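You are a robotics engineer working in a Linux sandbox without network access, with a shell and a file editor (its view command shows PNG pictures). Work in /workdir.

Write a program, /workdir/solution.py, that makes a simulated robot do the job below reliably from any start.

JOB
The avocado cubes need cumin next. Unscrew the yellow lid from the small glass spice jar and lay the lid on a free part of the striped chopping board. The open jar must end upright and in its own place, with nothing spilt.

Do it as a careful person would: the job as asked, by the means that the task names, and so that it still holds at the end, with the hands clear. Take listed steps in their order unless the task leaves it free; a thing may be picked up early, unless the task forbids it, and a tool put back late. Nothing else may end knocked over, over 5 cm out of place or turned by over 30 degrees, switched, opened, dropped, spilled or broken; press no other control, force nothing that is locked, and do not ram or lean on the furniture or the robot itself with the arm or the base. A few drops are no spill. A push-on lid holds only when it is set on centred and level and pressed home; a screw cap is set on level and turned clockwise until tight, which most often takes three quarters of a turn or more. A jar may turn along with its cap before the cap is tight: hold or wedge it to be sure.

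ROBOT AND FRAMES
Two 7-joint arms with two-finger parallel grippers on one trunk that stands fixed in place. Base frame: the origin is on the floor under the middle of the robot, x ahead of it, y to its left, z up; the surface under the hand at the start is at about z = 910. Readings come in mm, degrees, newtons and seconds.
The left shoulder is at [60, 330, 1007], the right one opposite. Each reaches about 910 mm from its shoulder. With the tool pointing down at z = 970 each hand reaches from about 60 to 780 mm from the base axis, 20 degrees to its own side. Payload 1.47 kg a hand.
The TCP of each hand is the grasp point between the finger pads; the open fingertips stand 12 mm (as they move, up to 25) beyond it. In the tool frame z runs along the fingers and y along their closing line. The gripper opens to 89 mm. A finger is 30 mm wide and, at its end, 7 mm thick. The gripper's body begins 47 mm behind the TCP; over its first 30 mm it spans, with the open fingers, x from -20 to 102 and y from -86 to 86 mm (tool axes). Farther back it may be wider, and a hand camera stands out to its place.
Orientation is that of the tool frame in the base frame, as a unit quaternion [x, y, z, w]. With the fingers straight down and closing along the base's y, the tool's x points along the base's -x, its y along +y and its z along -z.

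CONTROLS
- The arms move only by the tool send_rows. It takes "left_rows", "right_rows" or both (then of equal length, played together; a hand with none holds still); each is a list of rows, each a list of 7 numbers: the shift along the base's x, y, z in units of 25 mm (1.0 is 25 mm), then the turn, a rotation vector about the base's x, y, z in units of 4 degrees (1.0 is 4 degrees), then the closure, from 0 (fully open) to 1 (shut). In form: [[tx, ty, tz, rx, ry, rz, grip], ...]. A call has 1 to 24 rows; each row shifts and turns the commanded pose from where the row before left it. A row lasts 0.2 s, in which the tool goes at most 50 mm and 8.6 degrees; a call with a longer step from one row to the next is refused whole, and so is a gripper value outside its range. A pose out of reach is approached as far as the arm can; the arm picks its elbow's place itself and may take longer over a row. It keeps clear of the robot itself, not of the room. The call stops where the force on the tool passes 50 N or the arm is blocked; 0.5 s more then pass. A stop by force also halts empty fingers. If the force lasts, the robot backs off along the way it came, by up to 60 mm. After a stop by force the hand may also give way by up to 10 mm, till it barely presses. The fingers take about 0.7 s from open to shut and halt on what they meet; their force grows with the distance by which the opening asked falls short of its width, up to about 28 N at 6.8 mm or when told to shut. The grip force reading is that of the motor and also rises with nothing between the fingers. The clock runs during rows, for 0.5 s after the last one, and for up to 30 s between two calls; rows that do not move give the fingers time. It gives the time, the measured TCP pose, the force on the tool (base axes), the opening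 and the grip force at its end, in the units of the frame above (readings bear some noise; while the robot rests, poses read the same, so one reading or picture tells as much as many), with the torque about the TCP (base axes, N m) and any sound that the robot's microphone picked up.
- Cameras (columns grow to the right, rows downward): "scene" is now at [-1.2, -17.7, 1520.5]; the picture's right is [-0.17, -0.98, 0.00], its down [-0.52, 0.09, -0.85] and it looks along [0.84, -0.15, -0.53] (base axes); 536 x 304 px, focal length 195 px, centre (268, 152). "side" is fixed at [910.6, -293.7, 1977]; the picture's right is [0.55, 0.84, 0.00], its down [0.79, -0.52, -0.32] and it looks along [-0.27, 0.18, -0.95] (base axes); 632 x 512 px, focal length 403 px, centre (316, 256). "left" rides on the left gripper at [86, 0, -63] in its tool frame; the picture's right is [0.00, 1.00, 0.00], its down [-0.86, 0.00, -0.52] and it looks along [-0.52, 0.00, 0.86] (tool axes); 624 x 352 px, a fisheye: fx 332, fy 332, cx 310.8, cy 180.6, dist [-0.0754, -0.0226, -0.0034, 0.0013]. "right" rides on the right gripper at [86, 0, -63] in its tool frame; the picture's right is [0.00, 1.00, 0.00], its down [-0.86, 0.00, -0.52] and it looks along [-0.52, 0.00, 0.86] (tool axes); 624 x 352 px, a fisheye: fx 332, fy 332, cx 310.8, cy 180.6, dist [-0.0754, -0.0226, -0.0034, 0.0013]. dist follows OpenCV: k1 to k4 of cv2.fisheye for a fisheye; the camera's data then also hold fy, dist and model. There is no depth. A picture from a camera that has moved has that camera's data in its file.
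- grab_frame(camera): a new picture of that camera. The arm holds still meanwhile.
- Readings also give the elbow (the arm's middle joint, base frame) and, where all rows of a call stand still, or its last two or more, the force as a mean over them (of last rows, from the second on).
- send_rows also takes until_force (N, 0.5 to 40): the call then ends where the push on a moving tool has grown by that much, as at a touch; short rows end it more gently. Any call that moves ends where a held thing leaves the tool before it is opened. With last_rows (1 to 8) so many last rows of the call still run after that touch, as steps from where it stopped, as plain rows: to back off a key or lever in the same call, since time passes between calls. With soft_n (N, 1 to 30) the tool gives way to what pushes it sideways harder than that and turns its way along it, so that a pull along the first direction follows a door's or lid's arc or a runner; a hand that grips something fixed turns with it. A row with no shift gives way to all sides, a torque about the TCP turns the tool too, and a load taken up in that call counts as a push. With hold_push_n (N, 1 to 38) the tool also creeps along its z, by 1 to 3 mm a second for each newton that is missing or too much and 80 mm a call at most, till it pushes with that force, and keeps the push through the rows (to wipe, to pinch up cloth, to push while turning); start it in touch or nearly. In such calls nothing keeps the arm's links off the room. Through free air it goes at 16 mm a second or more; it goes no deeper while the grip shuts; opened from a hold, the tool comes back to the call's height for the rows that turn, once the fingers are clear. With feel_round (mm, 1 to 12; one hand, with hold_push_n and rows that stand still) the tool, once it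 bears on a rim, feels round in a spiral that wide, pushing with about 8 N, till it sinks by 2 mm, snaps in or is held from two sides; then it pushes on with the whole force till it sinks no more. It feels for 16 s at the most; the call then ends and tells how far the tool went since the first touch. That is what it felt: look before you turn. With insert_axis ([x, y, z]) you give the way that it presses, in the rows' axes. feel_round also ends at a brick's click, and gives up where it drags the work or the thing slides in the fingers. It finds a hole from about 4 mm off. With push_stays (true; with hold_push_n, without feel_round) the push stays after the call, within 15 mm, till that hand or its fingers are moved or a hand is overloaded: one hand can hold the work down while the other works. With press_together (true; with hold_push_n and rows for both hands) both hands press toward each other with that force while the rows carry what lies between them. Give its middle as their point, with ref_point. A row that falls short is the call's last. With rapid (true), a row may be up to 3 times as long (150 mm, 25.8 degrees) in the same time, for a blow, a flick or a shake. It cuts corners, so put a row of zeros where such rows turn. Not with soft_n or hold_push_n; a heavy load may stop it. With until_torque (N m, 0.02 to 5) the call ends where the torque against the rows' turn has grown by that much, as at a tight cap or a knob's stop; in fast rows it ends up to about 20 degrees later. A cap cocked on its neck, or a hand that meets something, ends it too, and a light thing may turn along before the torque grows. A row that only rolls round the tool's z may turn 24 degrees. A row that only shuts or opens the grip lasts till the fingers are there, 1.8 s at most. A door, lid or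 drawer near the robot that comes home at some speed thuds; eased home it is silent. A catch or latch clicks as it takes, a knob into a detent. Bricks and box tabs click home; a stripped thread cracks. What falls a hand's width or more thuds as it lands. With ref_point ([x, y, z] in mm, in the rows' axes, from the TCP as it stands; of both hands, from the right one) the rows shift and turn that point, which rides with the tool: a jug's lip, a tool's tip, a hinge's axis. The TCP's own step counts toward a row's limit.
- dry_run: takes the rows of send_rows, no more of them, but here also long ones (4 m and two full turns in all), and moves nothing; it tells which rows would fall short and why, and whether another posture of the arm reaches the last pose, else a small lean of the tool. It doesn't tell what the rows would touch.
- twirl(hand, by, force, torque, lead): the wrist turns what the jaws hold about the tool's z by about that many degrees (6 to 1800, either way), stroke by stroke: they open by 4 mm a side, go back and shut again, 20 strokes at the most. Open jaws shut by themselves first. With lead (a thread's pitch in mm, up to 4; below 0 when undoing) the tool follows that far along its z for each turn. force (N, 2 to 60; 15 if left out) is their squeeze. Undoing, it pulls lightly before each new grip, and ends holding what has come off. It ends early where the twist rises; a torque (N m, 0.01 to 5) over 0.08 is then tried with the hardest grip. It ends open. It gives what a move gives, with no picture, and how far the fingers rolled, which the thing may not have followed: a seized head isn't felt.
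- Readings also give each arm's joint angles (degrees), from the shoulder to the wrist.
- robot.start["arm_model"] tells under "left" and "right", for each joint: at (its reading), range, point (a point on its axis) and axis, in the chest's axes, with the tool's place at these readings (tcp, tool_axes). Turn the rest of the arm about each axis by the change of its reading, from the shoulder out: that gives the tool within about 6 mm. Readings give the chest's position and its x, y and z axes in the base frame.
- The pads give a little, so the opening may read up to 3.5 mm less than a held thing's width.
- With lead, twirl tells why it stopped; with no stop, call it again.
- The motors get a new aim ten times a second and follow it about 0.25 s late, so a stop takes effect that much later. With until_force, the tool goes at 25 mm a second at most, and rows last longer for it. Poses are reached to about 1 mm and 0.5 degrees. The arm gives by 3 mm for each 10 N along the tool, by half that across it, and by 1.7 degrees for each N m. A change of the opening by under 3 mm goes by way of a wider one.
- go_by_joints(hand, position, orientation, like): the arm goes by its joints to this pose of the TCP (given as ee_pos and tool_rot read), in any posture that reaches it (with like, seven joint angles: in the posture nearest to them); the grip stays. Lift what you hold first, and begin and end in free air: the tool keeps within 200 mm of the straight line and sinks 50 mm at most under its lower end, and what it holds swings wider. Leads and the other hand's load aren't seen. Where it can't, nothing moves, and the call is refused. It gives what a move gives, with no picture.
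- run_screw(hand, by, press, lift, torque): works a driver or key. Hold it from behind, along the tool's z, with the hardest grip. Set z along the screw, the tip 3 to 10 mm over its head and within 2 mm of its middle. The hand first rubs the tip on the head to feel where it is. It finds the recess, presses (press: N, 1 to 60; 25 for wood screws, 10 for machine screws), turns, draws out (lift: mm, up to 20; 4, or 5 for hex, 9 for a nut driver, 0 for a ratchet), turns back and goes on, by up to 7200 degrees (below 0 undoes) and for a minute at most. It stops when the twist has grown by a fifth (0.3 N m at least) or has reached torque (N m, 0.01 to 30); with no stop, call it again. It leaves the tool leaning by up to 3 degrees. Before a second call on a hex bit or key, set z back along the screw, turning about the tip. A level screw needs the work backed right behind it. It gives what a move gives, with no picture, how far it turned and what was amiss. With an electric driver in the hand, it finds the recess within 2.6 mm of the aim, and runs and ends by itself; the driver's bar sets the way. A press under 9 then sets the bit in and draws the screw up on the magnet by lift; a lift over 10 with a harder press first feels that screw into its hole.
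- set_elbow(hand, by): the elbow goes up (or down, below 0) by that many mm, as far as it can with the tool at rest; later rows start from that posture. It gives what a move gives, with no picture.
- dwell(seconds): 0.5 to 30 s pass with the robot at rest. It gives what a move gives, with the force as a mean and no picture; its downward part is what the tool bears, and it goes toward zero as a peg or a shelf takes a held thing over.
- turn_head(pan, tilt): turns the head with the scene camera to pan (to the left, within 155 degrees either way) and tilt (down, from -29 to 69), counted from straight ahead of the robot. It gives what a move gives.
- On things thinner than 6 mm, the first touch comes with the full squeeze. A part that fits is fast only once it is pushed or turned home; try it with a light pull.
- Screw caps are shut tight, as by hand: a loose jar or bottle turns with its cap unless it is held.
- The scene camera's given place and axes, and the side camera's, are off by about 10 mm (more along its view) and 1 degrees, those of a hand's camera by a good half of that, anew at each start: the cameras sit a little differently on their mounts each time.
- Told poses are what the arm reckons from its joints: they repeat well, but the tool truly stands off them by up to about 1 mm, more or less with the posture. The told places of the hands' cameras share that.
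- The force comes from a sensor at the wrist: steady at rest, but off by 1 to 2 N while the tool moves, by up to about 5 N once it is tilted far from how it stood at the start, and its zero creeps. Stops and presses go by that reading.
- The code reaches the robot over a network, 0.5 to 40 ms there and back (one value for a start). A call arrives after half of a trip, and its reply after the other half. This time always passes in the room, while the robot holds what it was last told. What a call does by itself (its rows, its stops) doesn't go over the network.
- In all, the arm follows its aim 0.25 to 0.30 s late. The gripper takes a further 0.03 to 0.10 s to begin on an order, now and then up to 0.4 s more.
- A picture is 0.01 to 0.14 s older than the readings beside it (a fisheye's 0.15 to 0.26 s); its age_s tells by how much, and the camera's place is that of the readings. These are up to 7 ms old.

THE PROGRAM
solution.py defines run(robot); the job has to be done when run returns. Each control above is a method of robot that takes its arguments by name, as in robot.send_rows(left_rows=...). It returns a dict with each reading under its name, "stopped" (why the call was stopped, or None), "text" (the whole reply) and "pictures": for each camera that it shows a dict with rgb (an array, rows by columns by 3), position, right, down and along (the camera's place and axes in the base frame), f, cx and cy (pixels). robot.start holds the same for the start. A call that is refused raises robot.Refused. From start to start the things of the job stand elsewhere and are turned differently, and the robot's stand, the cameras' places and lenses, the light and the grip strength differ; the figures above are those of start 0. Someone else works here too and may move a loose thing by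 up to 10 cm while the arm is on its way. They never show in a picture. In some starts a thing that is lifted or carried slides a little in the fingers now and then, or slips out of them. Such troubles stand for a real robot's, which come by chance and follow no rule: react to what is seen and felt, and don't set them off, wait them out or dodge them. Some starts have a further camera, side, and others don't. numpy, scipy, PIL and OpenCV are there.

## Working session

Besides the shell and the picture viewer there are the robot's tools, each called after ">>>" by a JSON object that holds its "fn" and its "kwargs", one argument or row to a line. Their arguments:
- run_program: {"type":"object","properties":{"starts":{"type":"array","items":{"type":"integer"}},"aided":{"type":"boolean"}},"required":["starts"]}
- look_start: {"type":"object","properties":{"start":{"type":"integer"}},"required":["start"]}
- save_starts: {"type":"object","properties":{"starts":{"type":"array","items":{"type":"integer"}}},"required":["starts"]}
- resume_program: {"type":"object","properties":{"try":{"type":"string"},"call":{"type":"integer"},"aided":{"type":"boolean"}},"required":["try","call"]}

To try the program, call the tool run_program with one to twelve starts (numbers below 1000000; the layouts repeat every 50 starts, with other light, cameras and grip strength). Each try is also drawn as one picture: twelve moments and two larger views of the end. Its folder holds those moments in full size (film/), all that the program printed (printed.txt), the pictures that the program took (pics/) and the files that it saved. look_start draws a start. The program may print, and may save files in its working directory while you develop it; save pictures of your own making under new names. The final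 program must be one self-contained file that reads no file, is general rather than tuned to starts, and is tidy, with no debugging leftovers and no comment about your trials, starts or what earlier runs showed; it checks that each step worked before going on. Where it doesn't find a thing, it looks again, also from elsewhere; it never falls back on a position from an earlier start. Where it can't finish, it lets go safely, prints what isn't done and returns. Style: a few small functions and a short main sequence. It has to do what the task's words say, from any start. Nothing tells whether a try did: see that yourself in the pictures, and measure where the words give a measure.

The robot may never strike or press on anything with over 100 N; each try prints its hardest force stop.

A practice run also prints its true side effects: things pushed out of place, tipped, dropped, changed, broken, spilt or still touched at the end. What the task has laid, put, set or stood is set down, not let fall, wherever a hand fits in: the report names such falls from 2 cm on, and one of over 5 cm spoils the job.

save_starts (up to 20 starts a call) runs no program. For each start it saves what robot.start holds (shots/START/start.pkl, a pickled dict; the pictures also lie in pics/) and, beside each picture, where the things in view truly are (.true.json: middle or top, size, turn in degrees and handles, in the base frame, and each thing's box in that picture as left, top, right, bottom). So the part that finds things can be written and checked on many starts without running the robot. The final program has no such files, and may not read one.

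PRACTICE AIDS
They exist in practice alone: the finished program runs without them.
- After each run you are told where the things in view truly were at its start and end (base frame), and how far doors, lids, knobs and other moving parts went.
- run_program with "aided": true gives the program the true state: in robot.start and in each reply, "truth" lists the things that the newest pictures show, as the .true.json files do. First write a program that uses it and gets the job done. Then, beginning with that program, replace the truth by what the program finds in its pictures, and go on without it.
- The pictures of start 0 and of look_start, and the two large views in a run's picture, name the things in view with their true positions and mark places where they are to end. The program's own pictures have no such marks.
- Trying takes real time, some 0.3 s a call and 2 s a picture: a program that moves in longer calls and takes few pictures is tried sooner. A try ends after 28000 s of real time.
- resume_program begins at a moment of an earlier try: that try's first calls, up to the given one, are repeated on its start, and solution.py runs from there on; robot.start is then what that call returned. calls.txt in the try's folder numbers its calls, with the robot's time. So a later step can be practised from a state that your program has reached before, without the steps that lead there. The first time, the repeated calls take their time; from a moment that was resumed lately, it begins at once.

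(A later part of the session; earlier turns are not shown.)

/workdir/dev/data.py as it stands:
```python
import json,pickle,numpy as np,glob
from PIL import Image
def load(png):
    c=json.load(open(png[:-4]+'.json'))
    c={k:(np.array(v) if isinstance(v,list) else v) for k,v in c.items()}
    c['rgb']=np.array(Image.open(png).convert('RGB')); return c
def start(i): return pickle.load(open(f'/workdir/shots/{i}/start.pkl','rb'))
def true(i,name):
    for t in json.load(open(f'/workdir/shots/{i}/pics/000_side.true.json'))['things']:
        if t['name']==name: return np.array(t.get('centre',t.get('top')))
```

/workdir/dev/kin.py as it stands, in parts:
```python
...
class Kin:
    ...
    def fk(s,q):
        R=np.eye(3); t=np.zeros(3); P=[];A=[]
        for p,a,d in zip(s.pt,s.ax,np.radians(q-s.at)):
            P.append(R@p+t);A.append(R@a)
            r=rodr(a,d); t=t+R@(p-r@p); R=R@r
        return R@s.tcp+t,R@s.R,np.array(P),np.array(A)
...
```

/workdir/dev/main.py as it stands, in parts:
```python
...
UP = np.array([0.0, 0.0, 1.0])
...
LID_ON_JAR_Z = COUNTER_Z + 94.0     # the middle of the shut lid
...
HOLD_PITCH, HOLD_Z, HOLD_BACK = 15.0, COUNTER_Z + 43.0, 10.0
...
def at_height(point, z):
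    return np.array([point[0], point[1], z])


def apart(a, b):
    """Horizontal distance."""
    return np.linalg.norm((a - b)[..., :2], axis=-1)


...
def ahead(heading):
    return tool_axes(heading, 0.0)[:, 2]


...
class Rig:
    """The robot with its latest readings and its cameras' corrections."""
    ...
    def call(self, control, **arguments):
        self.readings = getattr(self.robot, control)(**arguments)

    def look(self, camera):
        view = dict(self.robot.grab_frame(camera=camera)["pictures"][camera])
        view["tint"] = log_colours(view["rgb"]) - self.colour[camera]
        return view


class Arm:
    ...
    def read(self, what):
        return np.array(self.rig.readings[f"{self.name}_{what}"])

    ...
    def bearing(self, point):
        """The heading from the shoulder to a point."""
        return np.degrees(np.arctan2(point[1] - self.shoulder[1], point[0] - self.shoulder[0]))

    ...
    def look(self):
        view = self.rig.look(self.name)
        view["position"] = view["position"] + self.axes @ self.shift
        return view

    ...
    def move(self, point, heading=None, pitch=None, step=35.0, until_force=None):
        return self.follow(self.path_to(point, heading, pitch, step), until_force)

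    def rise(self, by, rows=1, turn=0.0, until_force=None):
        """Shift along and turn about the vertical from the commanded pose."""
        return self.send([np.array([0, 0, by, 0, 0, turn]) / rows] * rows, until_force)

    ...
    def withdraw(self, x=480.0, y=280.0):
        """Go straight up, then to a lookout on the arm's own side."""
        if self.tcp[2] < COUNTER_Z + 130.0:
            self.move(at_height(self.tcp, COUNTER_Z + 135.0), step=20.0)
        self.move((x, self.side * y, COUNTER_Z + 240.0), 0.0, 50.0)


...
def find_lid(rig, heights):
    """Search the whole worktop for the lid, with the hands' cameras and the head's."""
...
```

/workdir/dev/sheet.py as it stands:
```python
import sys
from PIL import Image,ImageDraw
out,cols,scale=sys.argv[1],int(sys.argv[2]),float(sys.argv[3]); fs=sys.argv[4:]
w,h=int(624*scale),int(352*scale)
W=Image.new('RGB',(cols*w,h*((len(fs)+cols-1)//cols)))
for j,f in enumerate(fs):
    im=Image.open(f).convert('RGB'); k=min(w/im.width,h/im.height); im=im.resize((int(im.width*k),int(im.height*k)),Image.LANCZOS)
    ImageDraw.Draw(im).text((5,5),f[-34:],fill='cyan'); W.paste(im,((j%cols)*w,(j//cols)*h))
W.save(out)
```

```bash
cd /workdir && cat dev/kin.py; grep -h "leant\|blocked" runs/0*/log.txt runs/009*/printed.txt | cut -c1-60 | awk '{print $5,$6,$7}' | sort | uniq -c; grep -l leant runs/*/log.txt; grep -h ^grip_jar runs/010*/log.txt runs/009*/printed.txt| cut -c1-150; ls runs/010_start7/film
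```

```text
import numpy as np, pickle
from scipy.spatial.transform import Rotation as Rot
from base import tool_axes
def rodr(a,t):
    K=np.array([[0,-a[2],a[1]],[a[2],0,-a[0]],[-a[1],a[0],0]])
    return np.eye(3)+np.sin(t)*K+(1-np.cos(t))*K@K
class Kin:
    def __init__(s,start,h):
        m=start['arm_model'][h]; o=np.array(start['chest position'])
        s.at=np.array(m['at']); s.rng=np.array(m['range']); s.pt=np.array(m['point'])+o
        s.ax=np.array(m['axis']); s.ax/=np.linalg.norm(s.ax,axis=1)[:,None]
        s.tcp=np.array(m['tcp'])+o; s.R=np.array(m['tool_axes']).T
    def fk(s,q):
        R=np.eye(3); t=np.zeros(3); P=[];A=[]
        for p,a,d in zip(s.pt,s.ax,np.radians(q-s.at)):
            P.append(R@p+t);A.append(R@a)
            r=rodr(a,d); t=t+R@(p-r@p); R=R@r
        return R@s.tcp+t,R@s.R,np.array(P),np.array(A)
    def ik(s,p,R,q,it=80):
        q=np.array(q,float)
        for _ in range(it):
            pp,RR,P,A=s.fk(q)
            e=np.r_[(p-pp)/300,Rot.from_matrix(R@RR.T).as_rotvec()]
            if np.linalg.norm(e)<1e-3: return q
            J=np.vstack([np.cross(A,pp-P).T/300,A.T])
            d=J.T@np.linalg.solve(J@J.T+0.002*np.eye(6),e)
            d*=min(1,0.4/np.abs(d).max())
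            q=np.clip(q+np.degrees(d),s.rng[:,0]+3,s.rng[:,1]-3)
        return None
    def path(s,q,p1,R1,n=12):
        p0,R0,_,_=s.fk(q); rv=Rot.from_matrix(R1@R0.T).as_rotvec(); out=[]
        for f in np.linspace(0,1,n+1)[1:]:
            q=s.ik(p0+f*(p1-p0),Rot.from_rotvec(rv*f).as_matrix()@R0,q)
            if q is None: return None
            out.append(q)
        return out
     20 right forearm leant
runs/010_start7/log.txt
grip_jar t=28 -> [ 383.9  -59.1 1004. ] | left [385.3 -49.4 953.4 -93.7  14.8] w41.6 F[1.6 0.2 2.6] q[ 125  -64  -85  145   52    6 -124]
grip_jar t=26 -> [ 633.9   -6.8 1004. ] | left [628.8   1.7 953.3 -60.7  15. ] w41.3 F[ 0.6 -0.2 -0.3] q[ 137  -71 -100  124    2  -16  -76]
grip_jar t=27 -> [ 424.   180.7 1004. ] | right [422.6 170.5 953.5  86.9  15.4] w42.0 F[-1.7  0.9  0.3] q[154 -73 -94 131  19 -15 -94]
grip_jar t=26 -> [ 508.1 -131.3 1004. ] | left [ 505.5 -122.   953.4  -76.4   15.4] w42.9 F[ 0.1 -0.1  0. ] q[149 -72 -96 128  13 -17 -87]
grip_jar t=29 -> [ 479.9 -205.6 1004. ] | left [ 478.  -196.4  953.5  -82.    15.3] w42.0 F[-0.1 -0.3  1.6] q[161 -73 -96 119  22 -16 -96]
grip_jar t=28 -> [ 593.   134.4 1004. ] | right [588.8 125.2 952.8  71.8  14.9] w42.9 F[-0.3  0.9  2.7] q[ 154  -72 -103  114   -3  -12  -72]
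grip_jar t=28 -> [ 526.7  135.5 1004. ] | right [524.1 127.  952.3  77.4  15. ] w42.0 F[0.4 2.5 0.8] q[150 -73 -97 124  14 -14 -89]
grip_jar t=27 -> [ 468.2  153.6 1004. ] | right [466.9 143.7 953.8  80.9  14.9] w41.2 F[ 1.4 -0.4  2.2] q[150 -74 -94 130  18 -17 -93]
grip_jar t=28 -> [ 598.3   91.2 1004. ] | right [594.5  82.2 952.5  66.6  14.7] w42.0 F[0.2 0.2 0.2] q[ 148  -71 -101  120    2  -18  -75]
grip_jar t=24 -> None | right [658.9  51.8 953.2  64.3  15.3] w75.8 F[-0.3 -0.5  0. ] q[ 148  -72 -102  110    2  -10  -76]
grip_jar t=44 -> [ 667.1   63.1 1004. ] | right [662.6  54.3 953.5  64.1  15.1] w42.5 F[-0.3 -0.1 -0.1] q[ 149  -72 -101  109   10  -10  -84]
grip_jar t=26 -> [ 570.4  -69.1 1004. ] | left [566.2 -60.5 953.9 -68.2  15.3] w42.4 F[0.3 0.1 0.3] q[142 -72 -97 128  10 -18 -84]
00_0s.png
01_14s.png
02_21s.png
03_39s.png
04_50s.png
05_61s.png
06_73s.png
07_84s.png
08_96s.png
09_113s.png
10_131s.png
11_143s.png
```

View /workdir/runs/010_start7/film.png

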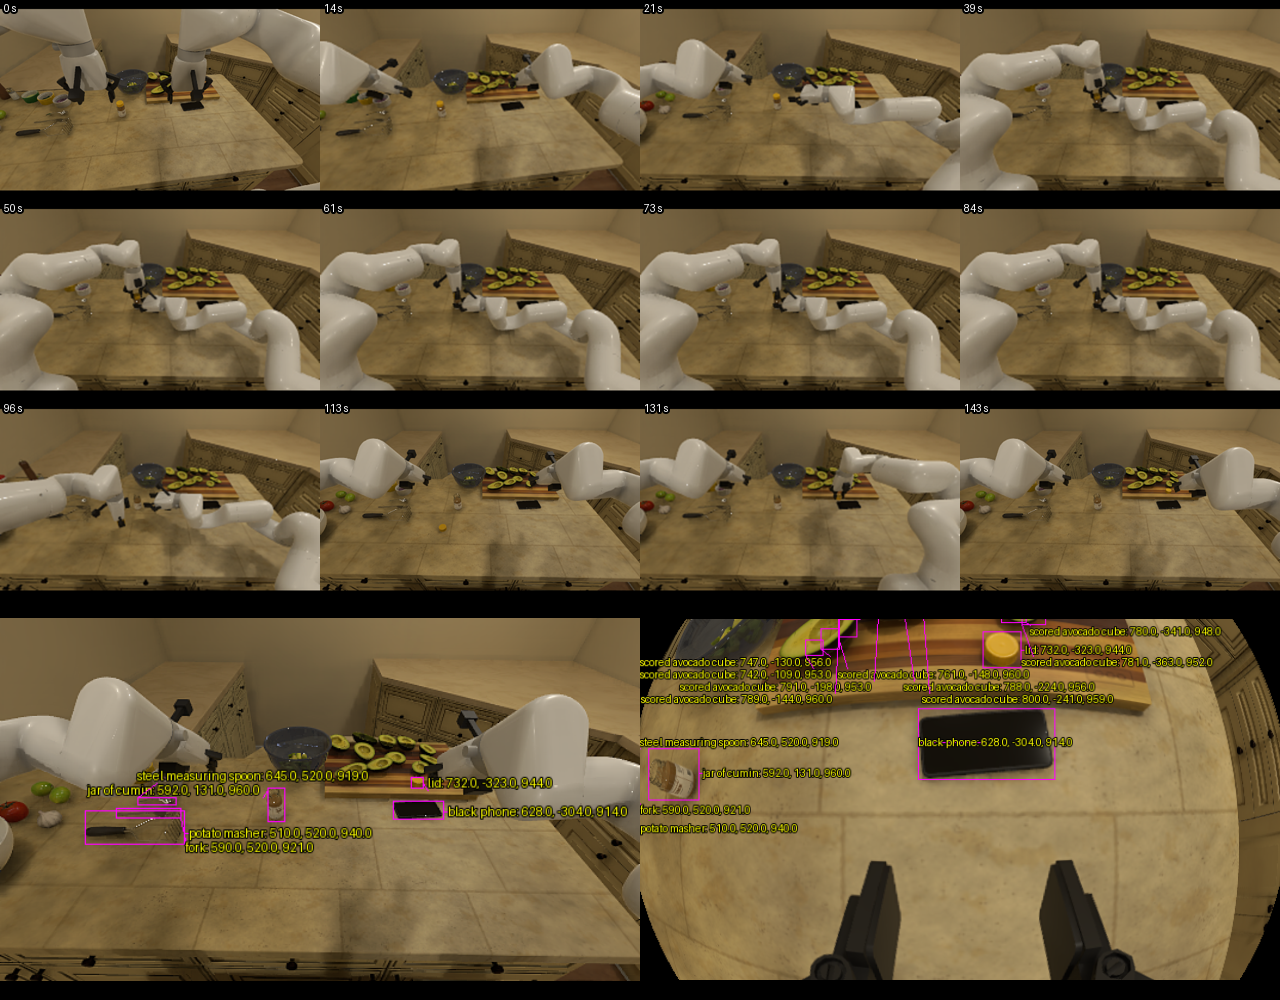

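```bash
cd /workdir/dev && cat > t6.py <<'E'
import numpy as np
from kin import *
from data import start
np.set_printoptions(precision=0,suppress=True,linewidth=200)
S=start(7)
K={h:Kin(S,h) for h in('left','right')}
print(K['right'].rng.T)
for h,q in [('right',[154,-72,-103,114,-3,-12,-72]),('right',[148,-71,-101,120,2,-18,-75]),('right',[148,-72,-102,110,2,-10,-76]),('left',[137,-71,-100,124,2,-16,-76]),('left',[161,-73,-96,119,22,-16,-96]),('left',[125,-64,-85,145,52,6,-124])]:
    p,R,P,A=K[h].fk(np.array(q,float))
    print(h,q,p); print('  ',*P[1:]); print('   ax',*np.round(A[3:]*100))
E
python3 t6.py
```

```text
[[-175. -116. -175.   -3. -175.  -95. -175.]
 [ 175.  118.  175.  181.  175.  178.  175.]]
right [154, -72, -103, 114, -3, -12, -72] [591. 122. 950.]
   [  60. -330. 1007.] [ 311. -452. 1098.] [ 336. -408. 1086.] [446. -88. 992.] [446. -88. 992.] [546. -15. 989.]
   ax [-17.  33.  93.] [ 10.  94. -32.] [-22.  34.  92.] [ 30.  92. -26.]
right [148, -71, -101, 120, 2, -18, -75] [600.  78. 955.]
   [  60. -330. 1007.] [ 295. -477. 1102.] [ 325. -435. 1093.] [ 434. -114.  999.] [ 434. -114.  999.] [541. -54. 993.]
   ax [-17.  33.  93.] [ 10.  94. -32.] [-14.  33.  93.] [ 40.  88. -25.]
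right [148, -72, -102, 110, 2, -10, -76] [664.  50. 960.]
   [  60. -330. 1007.] [ 296. -478. 1098.] [ 327. -436. 1087.] [ 490. -136. 1005.] [ 490. -136. 1005.] [600. -80. 998.]
   ax [-15.  34.  93.] [ 26.  92. -29.] [-11.  33.  94.] [ 42.  87. -25.]
left [137, -71, -100, 124, 2, -16, -76] [627.   1. 950.]
   [  60.  330. 1007.] [ 263.  519. 1102.] [ 300.  483. 1094.] [446. 178. 999.] [446. 178. 999.] [558. 128. 990.]
   ax [ 12.  35. -93.] [-20.  93.  32.] [  8.  34. -94.] [-47.  84.  27.]
left [161, -73, -96, 119, 22, -16, -96] [ 484. -194.  952.]
   [  60.  330. 1007.] [ 325.  421. 1093.] [ 344.  372. 1087.] [ 374.   28. 1025.] [ 374.   28. 1025.] [462. -51. 992.]
   ax [ 24.  19. -95.] [13. 96. 23.] [-14.  25. -96.] [-15.  95.  27.]
left [125, -64, -85, 145, 52, 6, -124] [388. -47. 951.]
   [  60.  330. 1007.] [ 211.  546. 1136.] [ 253.  514. 1140.] [ 338.  184. 1057.] [ 338.  184. 1057.] [396.  98. 990.]
   ax [ 32.  31. -90.] [-3. 95. 31.] [-55.  25. -80.] [ 5. 96. 26.]
```

```bash
cd /workdir && cat > dev/exp1.py <<'E'

def run(robot):
    np.set_printoptions(precision=0, suppress=True, linewidth=200)
    rig = Rig(robot)
    L, R = rig.left, rig.right
    L.withdraw(); R.withdraw()
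    robot.turn_head(pan=-10.0, tilt=45.0)
    lid = np.array([560.0, 100.0, 1004.0]); heading = 72.0
    def show(tag):
        print(tag, R.pose, R.read("joint angles"), R.read("elbow"), [l[:80] for l in rig.readings["text"].split("\n") if "lean" in l or "stop" in l or "elbow w" in l or "short" in l])
    for back, above, step in ((110.0, 110.0, 35.0), (65.0, 25.0, 20.0), (10, 15.0, 12.0)):
        R.move(at_height(lid - back * ahead(heading), HOLD_Z + above), heading, HOLD_PITCH, step); show("go")
    L.move((330, 200, 1010), -50, 5); print(L.pose)
    L.look(); rig.look("scene")
    for by in (-30, -30, 30, 30, 30):
        rig.call("set_elbow", hand="right", by=by); show("elbow %d" % by)
        L.look()
        R.rise(2.0); R.rise(-2.0); show("  after rows")
E
(sed '/^def run(robot)/,$d' dev/main.py; cat dev/exp1.py) > solution.py
```

```text
(no output)
```

>>> {"fn": "run_program", "kwargs": {
  "starts": [6]
}}

```text
start 6: the program ran to its end; ended at 41 s after 31 calls; force stops 0; side effects: cumin tipped; cumin was pushed out of place; picture: runs/011_start6/film.png
truly, at the start (base frame, mm): jar of cumin middle [479.0, -206.0, 960.0], turned -124.0 degrees; chopping board top [897.0, -285.0, 935.0], turned -90.0 degrees; lid middle [479.0, -206.0, 1004.0], turned -124.0 degrees; third worktop cupboard drawer middle [485.0, 60.0, 761.0], slid to 0.0 (shut 0.0, open 340.0)
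truly, at the end (base frame, mm): jar of cumin middle [587.0, -153.0, 932.0], turned -5.0 degrees; chopping board top [897.0, -285.0, 935.0], turned -90.0 degrees; lid middle [590.0, -109.0, 932.0], turned -5.0 degrees; third worktop cupboard drawer middle [485.0, 60.0, 761.0], slid to 0.0 (shut 0.0, open 340.0); dab of avocado pulp middle [822.0, 74.0, 938.0], turned -90.0 degrees; scored avocado cube middle [805.0, -60.0, 950.0], turned 103.0 degrees; scored avocado cube middle [794.0, -86.0, 951.0], turned 103.0 degrees; scored avocado cube middle [792.0, -109.0, 953.0], turned 103.0 degrees; avocado cube middle [855.0, 110.0, 940.0], turned -99.0 degrees; scored avocado cube middle [825.0, -80.0, 950.0], turned 103.0 degrees; scored avocado cube middle [815.0, -106.0, 950.0], turned 103.0 degrees; scored avocado cube middle [797.0, -130.0, 956.0], turned 103.0 degrees; big avocado half middle [814.0, -103.0, 955.0], turned 103.0 degrees; avocado cube middle [879.0, 97.0, 934.0], turned -93.0 degrees; avocado cube middle [880.0, 66.0, 923.0], turned -101.0 degrees; avocado cube middle [878.0, 42.0, 923.0], turned -119.0 degrees
truly, parts that move: third worktop cupboard drawer slides from 0 (shut) to 340 (open) mm: 0 at the start, 0 to 0 on the way, 0 at the end; fourth worktop cupboard drawer slides from 0 (shut) to 340 (open) mm: 0 at the start, 0 to 0 on the way, 0 at the end
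go [ 526.   -5. 1063.   72.   15.] [119. -60. -81. 137.   5.  -2. -68.] [ 226. -525. 1159.] []
go [538.  42. 991.  72.  14.] [134. -68. -94. 134.   1. -12. -74.] [ 286. -492. 1113.] ['the right wrist leant on something, up to 35 N']
go [550.  80. 998.  72.  14.] [142. -67. -95. 127.   2. -14. -73.] [ 305. -457. 1118.] ['the right wrist leant on something, up to 59 N', 'stops so far: 1', 'stopped in row 5 (right hand): the arm was blocked (hand on something outside); ']
[ 368.  219. 1046.  -38.   16.]
elbow -30 [550.  80. 998.  72.  14.] [ 145.  -75.  -82.  117.   71.  -18. -144.] [ 320. -450. 1089.] ['stops so far: 1']
  after rows [551.  79. 997.  72.  14.] [ 145.  -75.  -82.  117.   71.  -18. -144.] [ 319. -450. 1090.] ['stops so far: 1']
elbow -30 [551.  79. 998.  72.  14.] [ 146.  -81.  -78.  114.   78.  -23. -154.] [ 328. -447. 1063.] ['stops so far: 1']
  after rows [551.  79. 998.  72.  14.] [ 146.  -81.  -78.  114.   78.  -23. -154.] [ 328. -447. 1064.] ['stops so far: 1']
elbow 30 [551.  79. 998.  72.  14.] [ 145.  -76.  -81.  116.   72.  -18. -145.] [ 320. -450. 1088.] ['stops so far: 1']
  after rows [550.  79. 998.  72.  14.] [ 145.  -76.  -81.  116.   72.  -18. -145.] [ 320. -450. 1087.] ['stops so far: 1']
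elbow 30 [550.  79. 998.  72.  14.] [142. -69. -90. 126.  26. -14. -96.] [ 307. -457. 1114.] ['stops so far: 1']
  after rows [550.  79. 998.  72.  14.] [142. -69. -90. 126.  26. -14. -96.] [ 307. -457. 1113.] ['stops so far: 1']
elbow 30 [550.  79. 998.  72.  14.] [ 147.  -59. -113.  117.  -71.  -18.    2.] [ 306. -433. 1140.] ['the right forearm leant on something, up to 6 N', 'stops so far: 1']
  after rows [550.  79. 998.  72.  14.] [ 147.  -59. -113.  117.  -71.  -18.    2.] [ 306. -433. 1139.] ['stops so far: 1']
```

```bash
cd /workdir && ls runs/011_start6/pics | grep png | tr '\n' ' '; F=$(ls runs/011_start6/pics/*_left.png | tail -6); python3 dev/sheet.py v/a.png 2 1.0 $F
```

```text
000_left.png 000_right.png 000_scene.png 000_side.png 014_left.png 015_scene.png 017_left.png 021_left.png 026_left.png 030_left.png 035_left.png 
```

View /workdir/v/a.png

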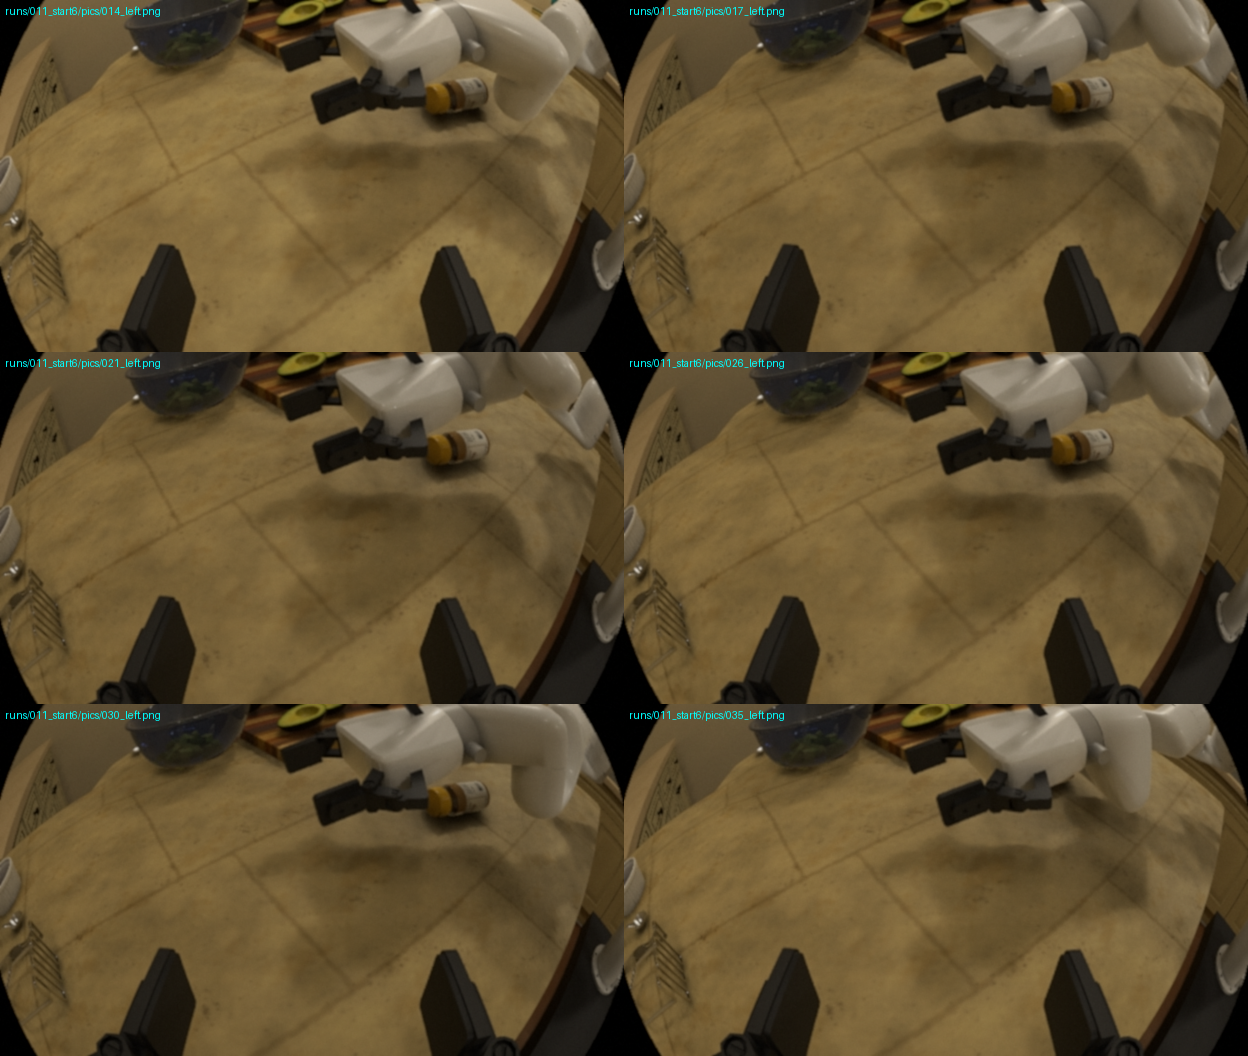

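```bash
cd /workdir && cat > dev/exp1.py <<'E'

def run(robot):
    np.set_printoptions(precision=0, suppress=True, linewidth=200)
    rig = Rig(robot)
    lid = find_lid(rig, [LID_ON_JAR_Z])
    for R in (rig.left, rig.right):
        def show(tag):
            print(tag, R.pose, R.read("joint angles"), R.read("elbow"), [l[:60] for l in rig.readings["text"].split("\n") if "lean" in l or "stopped" in l or "short" in l])
        if apart(lid, R.shoulder) > 760: continue
        slant = np.clip(95.0 - 0.1 * apart(lid, R.shoulder), 30.0, 60.0)
        heading = R.bearing(lid) - R.side * slant
        R.move(at_height(lid - 110 * ahead(heading), HOLD_Z + 110), heading, HOLD_PITCH); show(R.name)
        rig.call("set_elbow", hand=R.name, by=-40.0); show(" -40")
        R.move(at_height(lid - 65 * ahead(heading), HOLD_Z + 25), heading, HOLD_PITCH, 20); show("go")
        R.move(at_height(lid - 15 * ahead(heading), HOLD_Z), heading, HOLD_PITCH, 12); show("go")
        for by in (-25, -25, -25):
            rig.call("set_elbow", hand=R.name, by=by); show(" elb")
            if "leant" in rig.readings["text"]: break
        rig.call("set_elbow", hand=R.name, by=50)
        R.move(R.tcp - 70.0 * ahead(heading) + 40.0 * UP, step=12.0)
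        R.withdraw(); show("back")
E
(sed '/^def run(robot)/,$d' dev/main.py; cat dev/exp1.py) > solution.py
```

```text
(no output)
```

>>> {"fn": "run_program", "kwargs": {
  "starts": [7,3,10],
  "aided": true
}}

```text
start 7: the program ran to its end; ended at 48 s after 26 calls; force stops 0; side effects: none; picture: runs/012_start7/film.png
truly, at the start (base frame, mm): jar of cumin middle [593.0, 133.0, 960.0], turned -49.0 degrees; chopping board top [847.0, -285.0, 935.0], turned -90.0 degrees; lid middle [593.0, 133.0, 1004.0], turned -49.0 degrees; black phone middle [628.0, -304.0, 914.0], turned -85.0 degrees
truly, at the end (base frame, mm): jar of cumin middle [593.0, 133.0, 960.0], turned -49.0 degrees; chopping board top [847.0, -285.0, 935.0], turned -90.0 degrees; lid middle [593.0, 133.0, 1004.0], turned -49.0 degrees; black phone middle [628.0, -304.0, 914.0], turned -85.0 degrees; potato masher middle [510.0, 520.0, 940.0], turned -90.0 degrees; fork middle [590.0, 520.0, 921.0], turned -90.0 degrees; scored avocado cube middle [747.0, -130.0, 956.0], turned 103.0 degrees; steel measuring spoon middle [645.0, 520.0, 919.0], turned -90.0 degrees; scored avocado cube middle [761.0, -148.0, 960.0], turned 103.0 degrees; scored avocado cube middle [788.0, -224.0, 956.0], turned 97.0 degrees; scored avocado cube middle [780.0, -341.0, 948.0], turned -177.0 degrees; scored avocado cube middle [742.0, -109.0, 953.0], turned 103.0 degrees; scored avocado cube middle [781.0, -363.0, 952.0], turned -177.0 degrees; scored avocado cube middle [800.0, -241.0, 959.0], turned 97.0 degrees; scored avocado cube middle [791.0, -198.0, 953.0], turned 97.0 degrees; scored avocado cube middle [789.0, -144.0, 960.0], turned 103.0 degrees
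truly, parts that move: third worktop cupboard drawer slides from 0 (shut) to 340 (open) mm: 0 at the start, 0 to 0 on the way, 0 at the end
left [ 524.  228. 1063.  -60.   15.] [ 78. -72. -76. 148.  -8.  15. -63.] [  54.  609. 1111.] []
 -40 [ 524.  228. 1063.  -60.   15.] [ 81. -80. -79. 146. -31.  18. -46.] [  64.  621. 1070.] []
go [547. 189. 978. -60.  15.] [ 92. -78. -94. 146. -35.   4. -52.] [ 122.  616. 1064.] []
go [560. 168. 971. -60.  15.] [ 98. -77. -96. 143. -35.   0. -52.] [ 152.  606. 1069.] ['the left forearm leant on something, up to 19 N', 'stopped in row 4 (left hand): the arm was blocked; the comma']
 elb [558. 165. 976. -61.  14.] [ 98. -78. -97. 142. -44.   1. -45.] [ 153.  607. 1062.] ['the left forearm leant on something, up to 59 N', 'stopped (left hand): the arm was blocked; the commanded pose']
back [ 480.  281. 1151.    0.   50.] [ -8. -40.  13. 138.   8.  42.   1.] [ -87.  299. 1264.] []
right [ 546.   29. 1063.   72.   15.] [128. -59. -86. 131.   3.  -4. -64.] [ 253. -494. 1163.] []
 -40 [ 545.   28. 1063.   72.   15.] [129. -66. -92. 126. -55.   0. -17.] [ 269. -507. 1123.] []
go [560.  71. 978.  72.  15.] [ 144.  -65. -109.  120.  -55.  -14.  -19.] [ 310. -451. 1114.] []
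go [564.  88. 969.  72.  15.] [ 148.  -65. -111.  118.  -54.  -15.  -20.] [ 318. -432. 1115.] ['the right forearm leant on something, up to 20 N', 'stopped in row 4 (right hand): the arm was blocked; the comm']
 elb [567.  87. 973.  72.  15.] [ 148.  -65. -110.  119.  -48.  -15.  -26.] [ 317. -435. 1114.] ['the right forearm leant on something, up to 29 N', 'stopped (right hand): the arm was blocked; the commanded pos']
back [ 480. -279. 1150.   -0.   50.] [  97.   40. -131.  108. -126.  -67.  141.] [  80. -165. 1254.] []

start 3: the program ran to its end; ended at 50 s after 26 calls; force stops 0; side effects: none; picture: runs/012_start3/film.png
truly, at the start (base frame, mm): jar of cumin middle [424.0, 180.0, 960.0], turned 76.0 degrees; chopping board top [897.0, -185.0, 935.0], turned -90.0 degrees; lid middle [424.0, 180.0, 1004.0], turned 76.0 degrees; black phone middle [678.0, -204.0, 914.0], turned -85.0 degrees; third worktop cupboard drawer middle [485.0, 160.0, 761.0], slid to 0.0 (shut 0.0, open 340.0)
truly, at the end (base frame, mm): jar of cumin middle [424.0, 180.0, 960.0], turned 76.0 degrees; chopping board top [897.0, -185.0, 935.0], turned -90.0 degrees; lid middle [424.0, 180.0, 1004.0], turned 76.0 degrees; black phone middle [678.0, -204.0, 914.0], turned -85.0 degrees; fourth worktop cupboard drawer middle [485.0, -320.0, 761.0], slid to 0.0 (shut 0.0, open 340.0); scored avocado cube middle [831.0, -263.0, 952.0], turned -177.0 degrees; third worktop cupboard drawer middle [485.0, 160.0, 761.0], slid to 0.0 (shut 0.0, open 340.0); scored avocado cube middle [830.0, -241.0, 948.0], turned -177.0 degrees; potato masher middle [560.0, 620.0, 940.0], turned -90.0 degrees; dab of avocado pulp middle [822.0, 174.0, 938.0], turned -90.0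 degrees; scored avocado cube middle [853.0, -263.0, 952.0], turned -177.0 degrees; small avocado half middle [850.0, -250.0, 950.0], turned -177.0 degrees; fork middle [640.0, 620.0, 921.0], turned -90.0 degrees; scored avocado cube middle [852.0, -240.0, 947.0], turned -177.0 degrees; avocado cube middle [855.0, 210.0, 940.0], turned -99.0 degrees; scored avocado cube middle [872.0, -259.0, 953.0], turned -177.0 degrees
truly, parts that move: third worktop cupboard drawer slides from 0 (shut) to 340 (open) mm: 0 at the start, 0 to 0 on the way, 0 at the end; fourth worktop cupboard drawer slides from 0 (shut) to 340 (open) mm: 0 at the start, 0 to 0 on the way, 0 at the end
left [ 405.  288. 1063.  -77.   15.] [ 56. -82. -71. 149.  -0.  53. -75.] [ -59.  596. 1067.] []
 -40 [ 405.  288. 1063.  -77.   15.] [ 59. -90. -72. 148. -11.  54. -66.] [ -49.  607. 1024.] []
go [416. 244. 978. -77.  15.] [ 63. -87. -87. 155. -18.  41. -74.] [ -28.  614. 1025.] []
go [427. 196. 953. -77.  15.] [ 72. -84. -92. 157. -20.  29. -75.] [  20.  624. 1034.] []
 elb [426. 195. 955. -77.  15.] [ 72. -87. -93. 157. -26.  30. -70.] [  18.  625. 1018.] ['the left forearm leant on something, up to 16 N', 'stopped (left hand): the arm was blocked (forearm on somethi']
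back [ 480.  281. 1150.    0.   50.] [  6. -39.   2. 138.  -6.  41.  11.] [ -83.  342. 1268.] []
right [ 424.   71. 1063.   86.   15.] [125. -59. -75. 141.  26.   0. -85.] [ 242. -499. 1171.] []
 -40 [ 423.   71. 1063.   86.   15.] [127. -65. -83. 141. -24.  -0. -44.] [ 258. -510. 1137.] []
go [426. 117. 978.  86.  15.] [142. -67. -99. 138. -27. -12. -50.] [ 307. -458. 1113.] []
go [430. 141. 972.  86.  15.] [ 148.  -67. -101.  134.  -26.  -14.  -51.] [ 320. -432. 1111.] ['the right forearm leant on something, up to 29 N', 'stopped in row 4 (right hand): the arm was blocked; the comm']
 elb [430. 140. 972.  86.  14.] [ 148.  -74.  -86.  131.   45.  -15. -119.] [ 326. -434. 1090.] ['the right forearm leant on something, up to 6 N']
back [ 480. -280. 1150.    0.   50.] [ 35. -42. -19. 137. -31.  47.  30.] [ -60. -433. 1259.] []

start 10: the program ran to its end; ended at 52 s after 28 calls; force stops 0; side effects: none; picture: runs/012_start10/film.png
truly, at the start (base frame, mm): jar of cumin middle [385.0, -59.0, 960.0], turned -170.0 degrees; chopping board top [847.0, -185.0, 935.0], turned -90.0 degrees; lid middle [385.0, -59.0, 1004.0], turned -170.0 degrees; black phone middle [628.0, -204.0, 914.0], turned -85.0 degrees; third worktop cupboard drawer middle [435.0, 160.0, 761.0], slid to 0.0 (shut 0.0, open 340.0); scored avocado cube middle [742.0, -9.0, 953.0], turned 103.0 degrees; scored avocado cube middle [744.0, 14.0, 951.0], turned 103.0 degrees; scored avocado cube middle [755.0, 40.0, 950.0], turned 103.0 degrees; scored avocado cube middle [747.0, -30.0, 956.0], turned 103.0 degrees
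truly, at the end (base frame, mm): jar of cumin middle [385.0, -59.0, 960.0], turned -170.0 degrees; chopping board top [847.0, -185.0, 935.0], turned -90.0 degrees; lid middle [385.0, -59.0, 1004.0], turned -170.0 degrees; black phone middle [628.0, -204.0, 914.0], turned -85.0 degrees; scored avocado cube middle [781.0, -263.0, 952.0], turned -177.0 degrees; scored avocado cube middle [780.0, -241.0, 948.0], turned -177.0 degrees; dab of avocado pulp middle [772.0, 174.0, 938.0], turned -90.0 degrees; scored avocado cube middle [803.0, -263.0, 952.0], turned -177.0 degrees; small avocado half middle [800.0, -250.0, 950.0], turned -177.0 degrees; scored avocado cube middle [802.0, -240.0, 947.0], turned -177.0 degrees; scored avocado cube middle [822.0, -259.0, 953.0], turned -177.0 degrees; avocado cube middle [805.0, 210.0, 940.0], turned -99.0 degrees; fourth worktop cupboard drawer middle [435.0, -320.0, 761.0], slid to 0.0 (shut 0.0, open 340.0); scored avocado cube middle [822.0, -239.0, 950.0], turned -177.0 degrees; scored avocado cube middle [788.0, -124.0, 956.0], turned 97.0 degrees; avocado cube middle [816.0, 239.0, 939.0], turned -88.0 degrees
truly, parts that move: third worktop cupboard drawer slides from 0 (shut) to 340 (open) mm: 0 at the start, 0 to 0 on the way, 0 at the end; fourth worktop cupboard drawer slides from 0 (shut) to 340 (open) mm: 0 at the start, 0 to 0 on the way, 0 at the end
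left [ 397.   54. 1062.  -94.   15.] [  90.  -52.  -65.  146.   42.   35. -102.] [ 106.  549. 1204.] []
 -40 [ 397.   54. 1062.  -94.   15.] [ 93. -60. -67. 148.  29.  30. -93.] [ 121.  570. 1172.] []
go [393.   9. 977. -94.  15.] [ 109.  -64.  -82.  150.   30.   15. -105.] [ 195.  559. 1141.] []
go [390. -41. 953. -94.  15.] [ 123.  -68.  -87.  147.   31.    5. -107.] [ 253.  528. 1117.] []
 elb [391. -41. 954. -94.  15.] [123. -72. -89. 148.  14.   4. -94.] [ 255.  534. 1100.] []
 elb [391. -41. 954. -94.  15.] [123. -76. -93. 148. -10.   3. -76.] [ 258.  540. 1078.] []
 elb [387. -43. 960. -94.  15.] [123. -77. -95. 148. -22.   4. -66.] [ 260.  543. 1067.] ['the left forearm leant on something, up to 43 N', 'stopped (left hand): the arm was blocked; the commanded pose']
back [ 480.  281. 1150.   -0.   50.] [ -6. -40.  12. 138.   6.  42.   2.] [ -86.  303. 1265.] []
right [ 392. -167. 1063.   92.   15.] [ 76. -76. -70. 149.   5.  46. -79.] [  39. -613. 1095.] []
 -40 [ 392. -167. 1063.   92.   15.] [ 78. -83. -72. 149.  -5.  46. -70.] [  50. -623. 1059.] []
go [ 392. -121.  978.   92.   15.] [ 85. -82. -86. 155. -11.  33. -78.] [  88. -623. 1054.] []
go [390. -71. 953.  92.  15.] [ 96. -80. -92. 156. -13.  21. -79.] [ 143. -611. 1059.] []
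 elb [390. -71. 954.  92.  15.] [ 96. -84. -93. 155. -23.  22. -71.] [ 143. -614. 1036.] ['the right forearm leant on something, up to 19 N']
back [ 481. -281. 1150.   -0.   50.] [  5. -39.   3. 138.  -5.  41.  11.] [ -83. -340. 1268.] []
```

```bash
cd /workdir/dev && cat > t7.py <<'E'
import numpy as np
from kin import *
from data import start
from scipy.optimize import least_squares
np.set_printoptions(precision=1,suppress=True,linewidth=200)
S=start(7)
K={h:Kin(S,h) for h in('left','right')}
touch=[('right',[154,-72,-103,114,-3,-12,-72],953),('right',[148,-65,-110,119,-48,-15,-26],973),('right',[148,-67,-101,134,-26,-14,-51],969),('left',[98,-78,-97,142,-44,1,-45],976),('left',[72,-87,-93,157,-26,30,-70],955),('left',[123,-77,-95,148,-22,4,-66],958),('right',[96,-84,-93,155,-23,22,-71],954)]
def low(h,q,z,par):
    p,R,P,A=K[h].fk(np.array(q,float)); s=1 if h=='left' else -1
    return P[5][2]+z-p[2]+s*par[0]*A[5][2]-par[1]-910
if __name__=='__main__':
    r=least_squares(lambda par:[low(*t,par) for t in touch],[60,35]); print(r.x,r.fun)
    for t in [('left',[123,-76,-93,148,-10,3,-76],954),('left',[72,-84,-92,157,-20,29,-75],953),('right',[148,-71,-101,120,2,-18,-75],953),('left',[161,-73,-96,119,22,-16,-96],953),('left',[125,-64,-85,145,52,6,-124],953)]: print(low(*t,r.x))
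E
python3 t7.py
cd /workdir && cat > dev/exp1.py <<'E'

def run(robot):
    np.set_printoptions(precision=0, suppress=True, linewidth=200)
    rig = Rig(robot)
    lid = find_lid(rig, [LID_ON_JAR_Z])
    for R in (rig.left, rig.right):
        def show(tag):
            print(tag, R.pose, R.read("joint angles"), R.read("elbow"), [l[:60] for l in rig.readings["text"].split("\n") if "lean" in l or "stopped" in l or "short" in l])
        if apart(lid, R.shoulder) > 760: continue
        heading = R.bearing(lid) - R.side * 35
        R.move(at_height(lid - 110 * ahead(heading), HOLD_Z + 150), heading, 50); show(R.name)
        rig.call("set_elbow", hand=R.name, by=150.0); show(" +150")
        R.move(at_height(lid - 110 * ahead(heading), HOLD_Z + 110), heading, HOLD_PITCH); show("go")
        R.move(at_height(lid - 65 * ahead(heading), HOLD_Z + 25), heading, HOLD_PITCH, 20); show("go")
        R.move(at_height(lid - 15 * ahead(heading), HOLD_Z), heading, HOLD_PITCH, 12); show("go")
        rig.look("scene")
        R.move(R.tcp - 70.0 * ahead(heading) + 40.0 * UP, step=12.0)
        R.withdraw(); show("back")
E
(sed '/^def run(robot)/,$d' dev/main.py; cat dev/exp1.py) > solution.py
```

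```text
[47.8 40.9] [ 0.2 -0.3 -1.4  1.6  1.7  0.4 -2.1]
0.45649799287321
3.8722095940728423
1.1923143221056307
28.99666119044116
68.94092431618435
```

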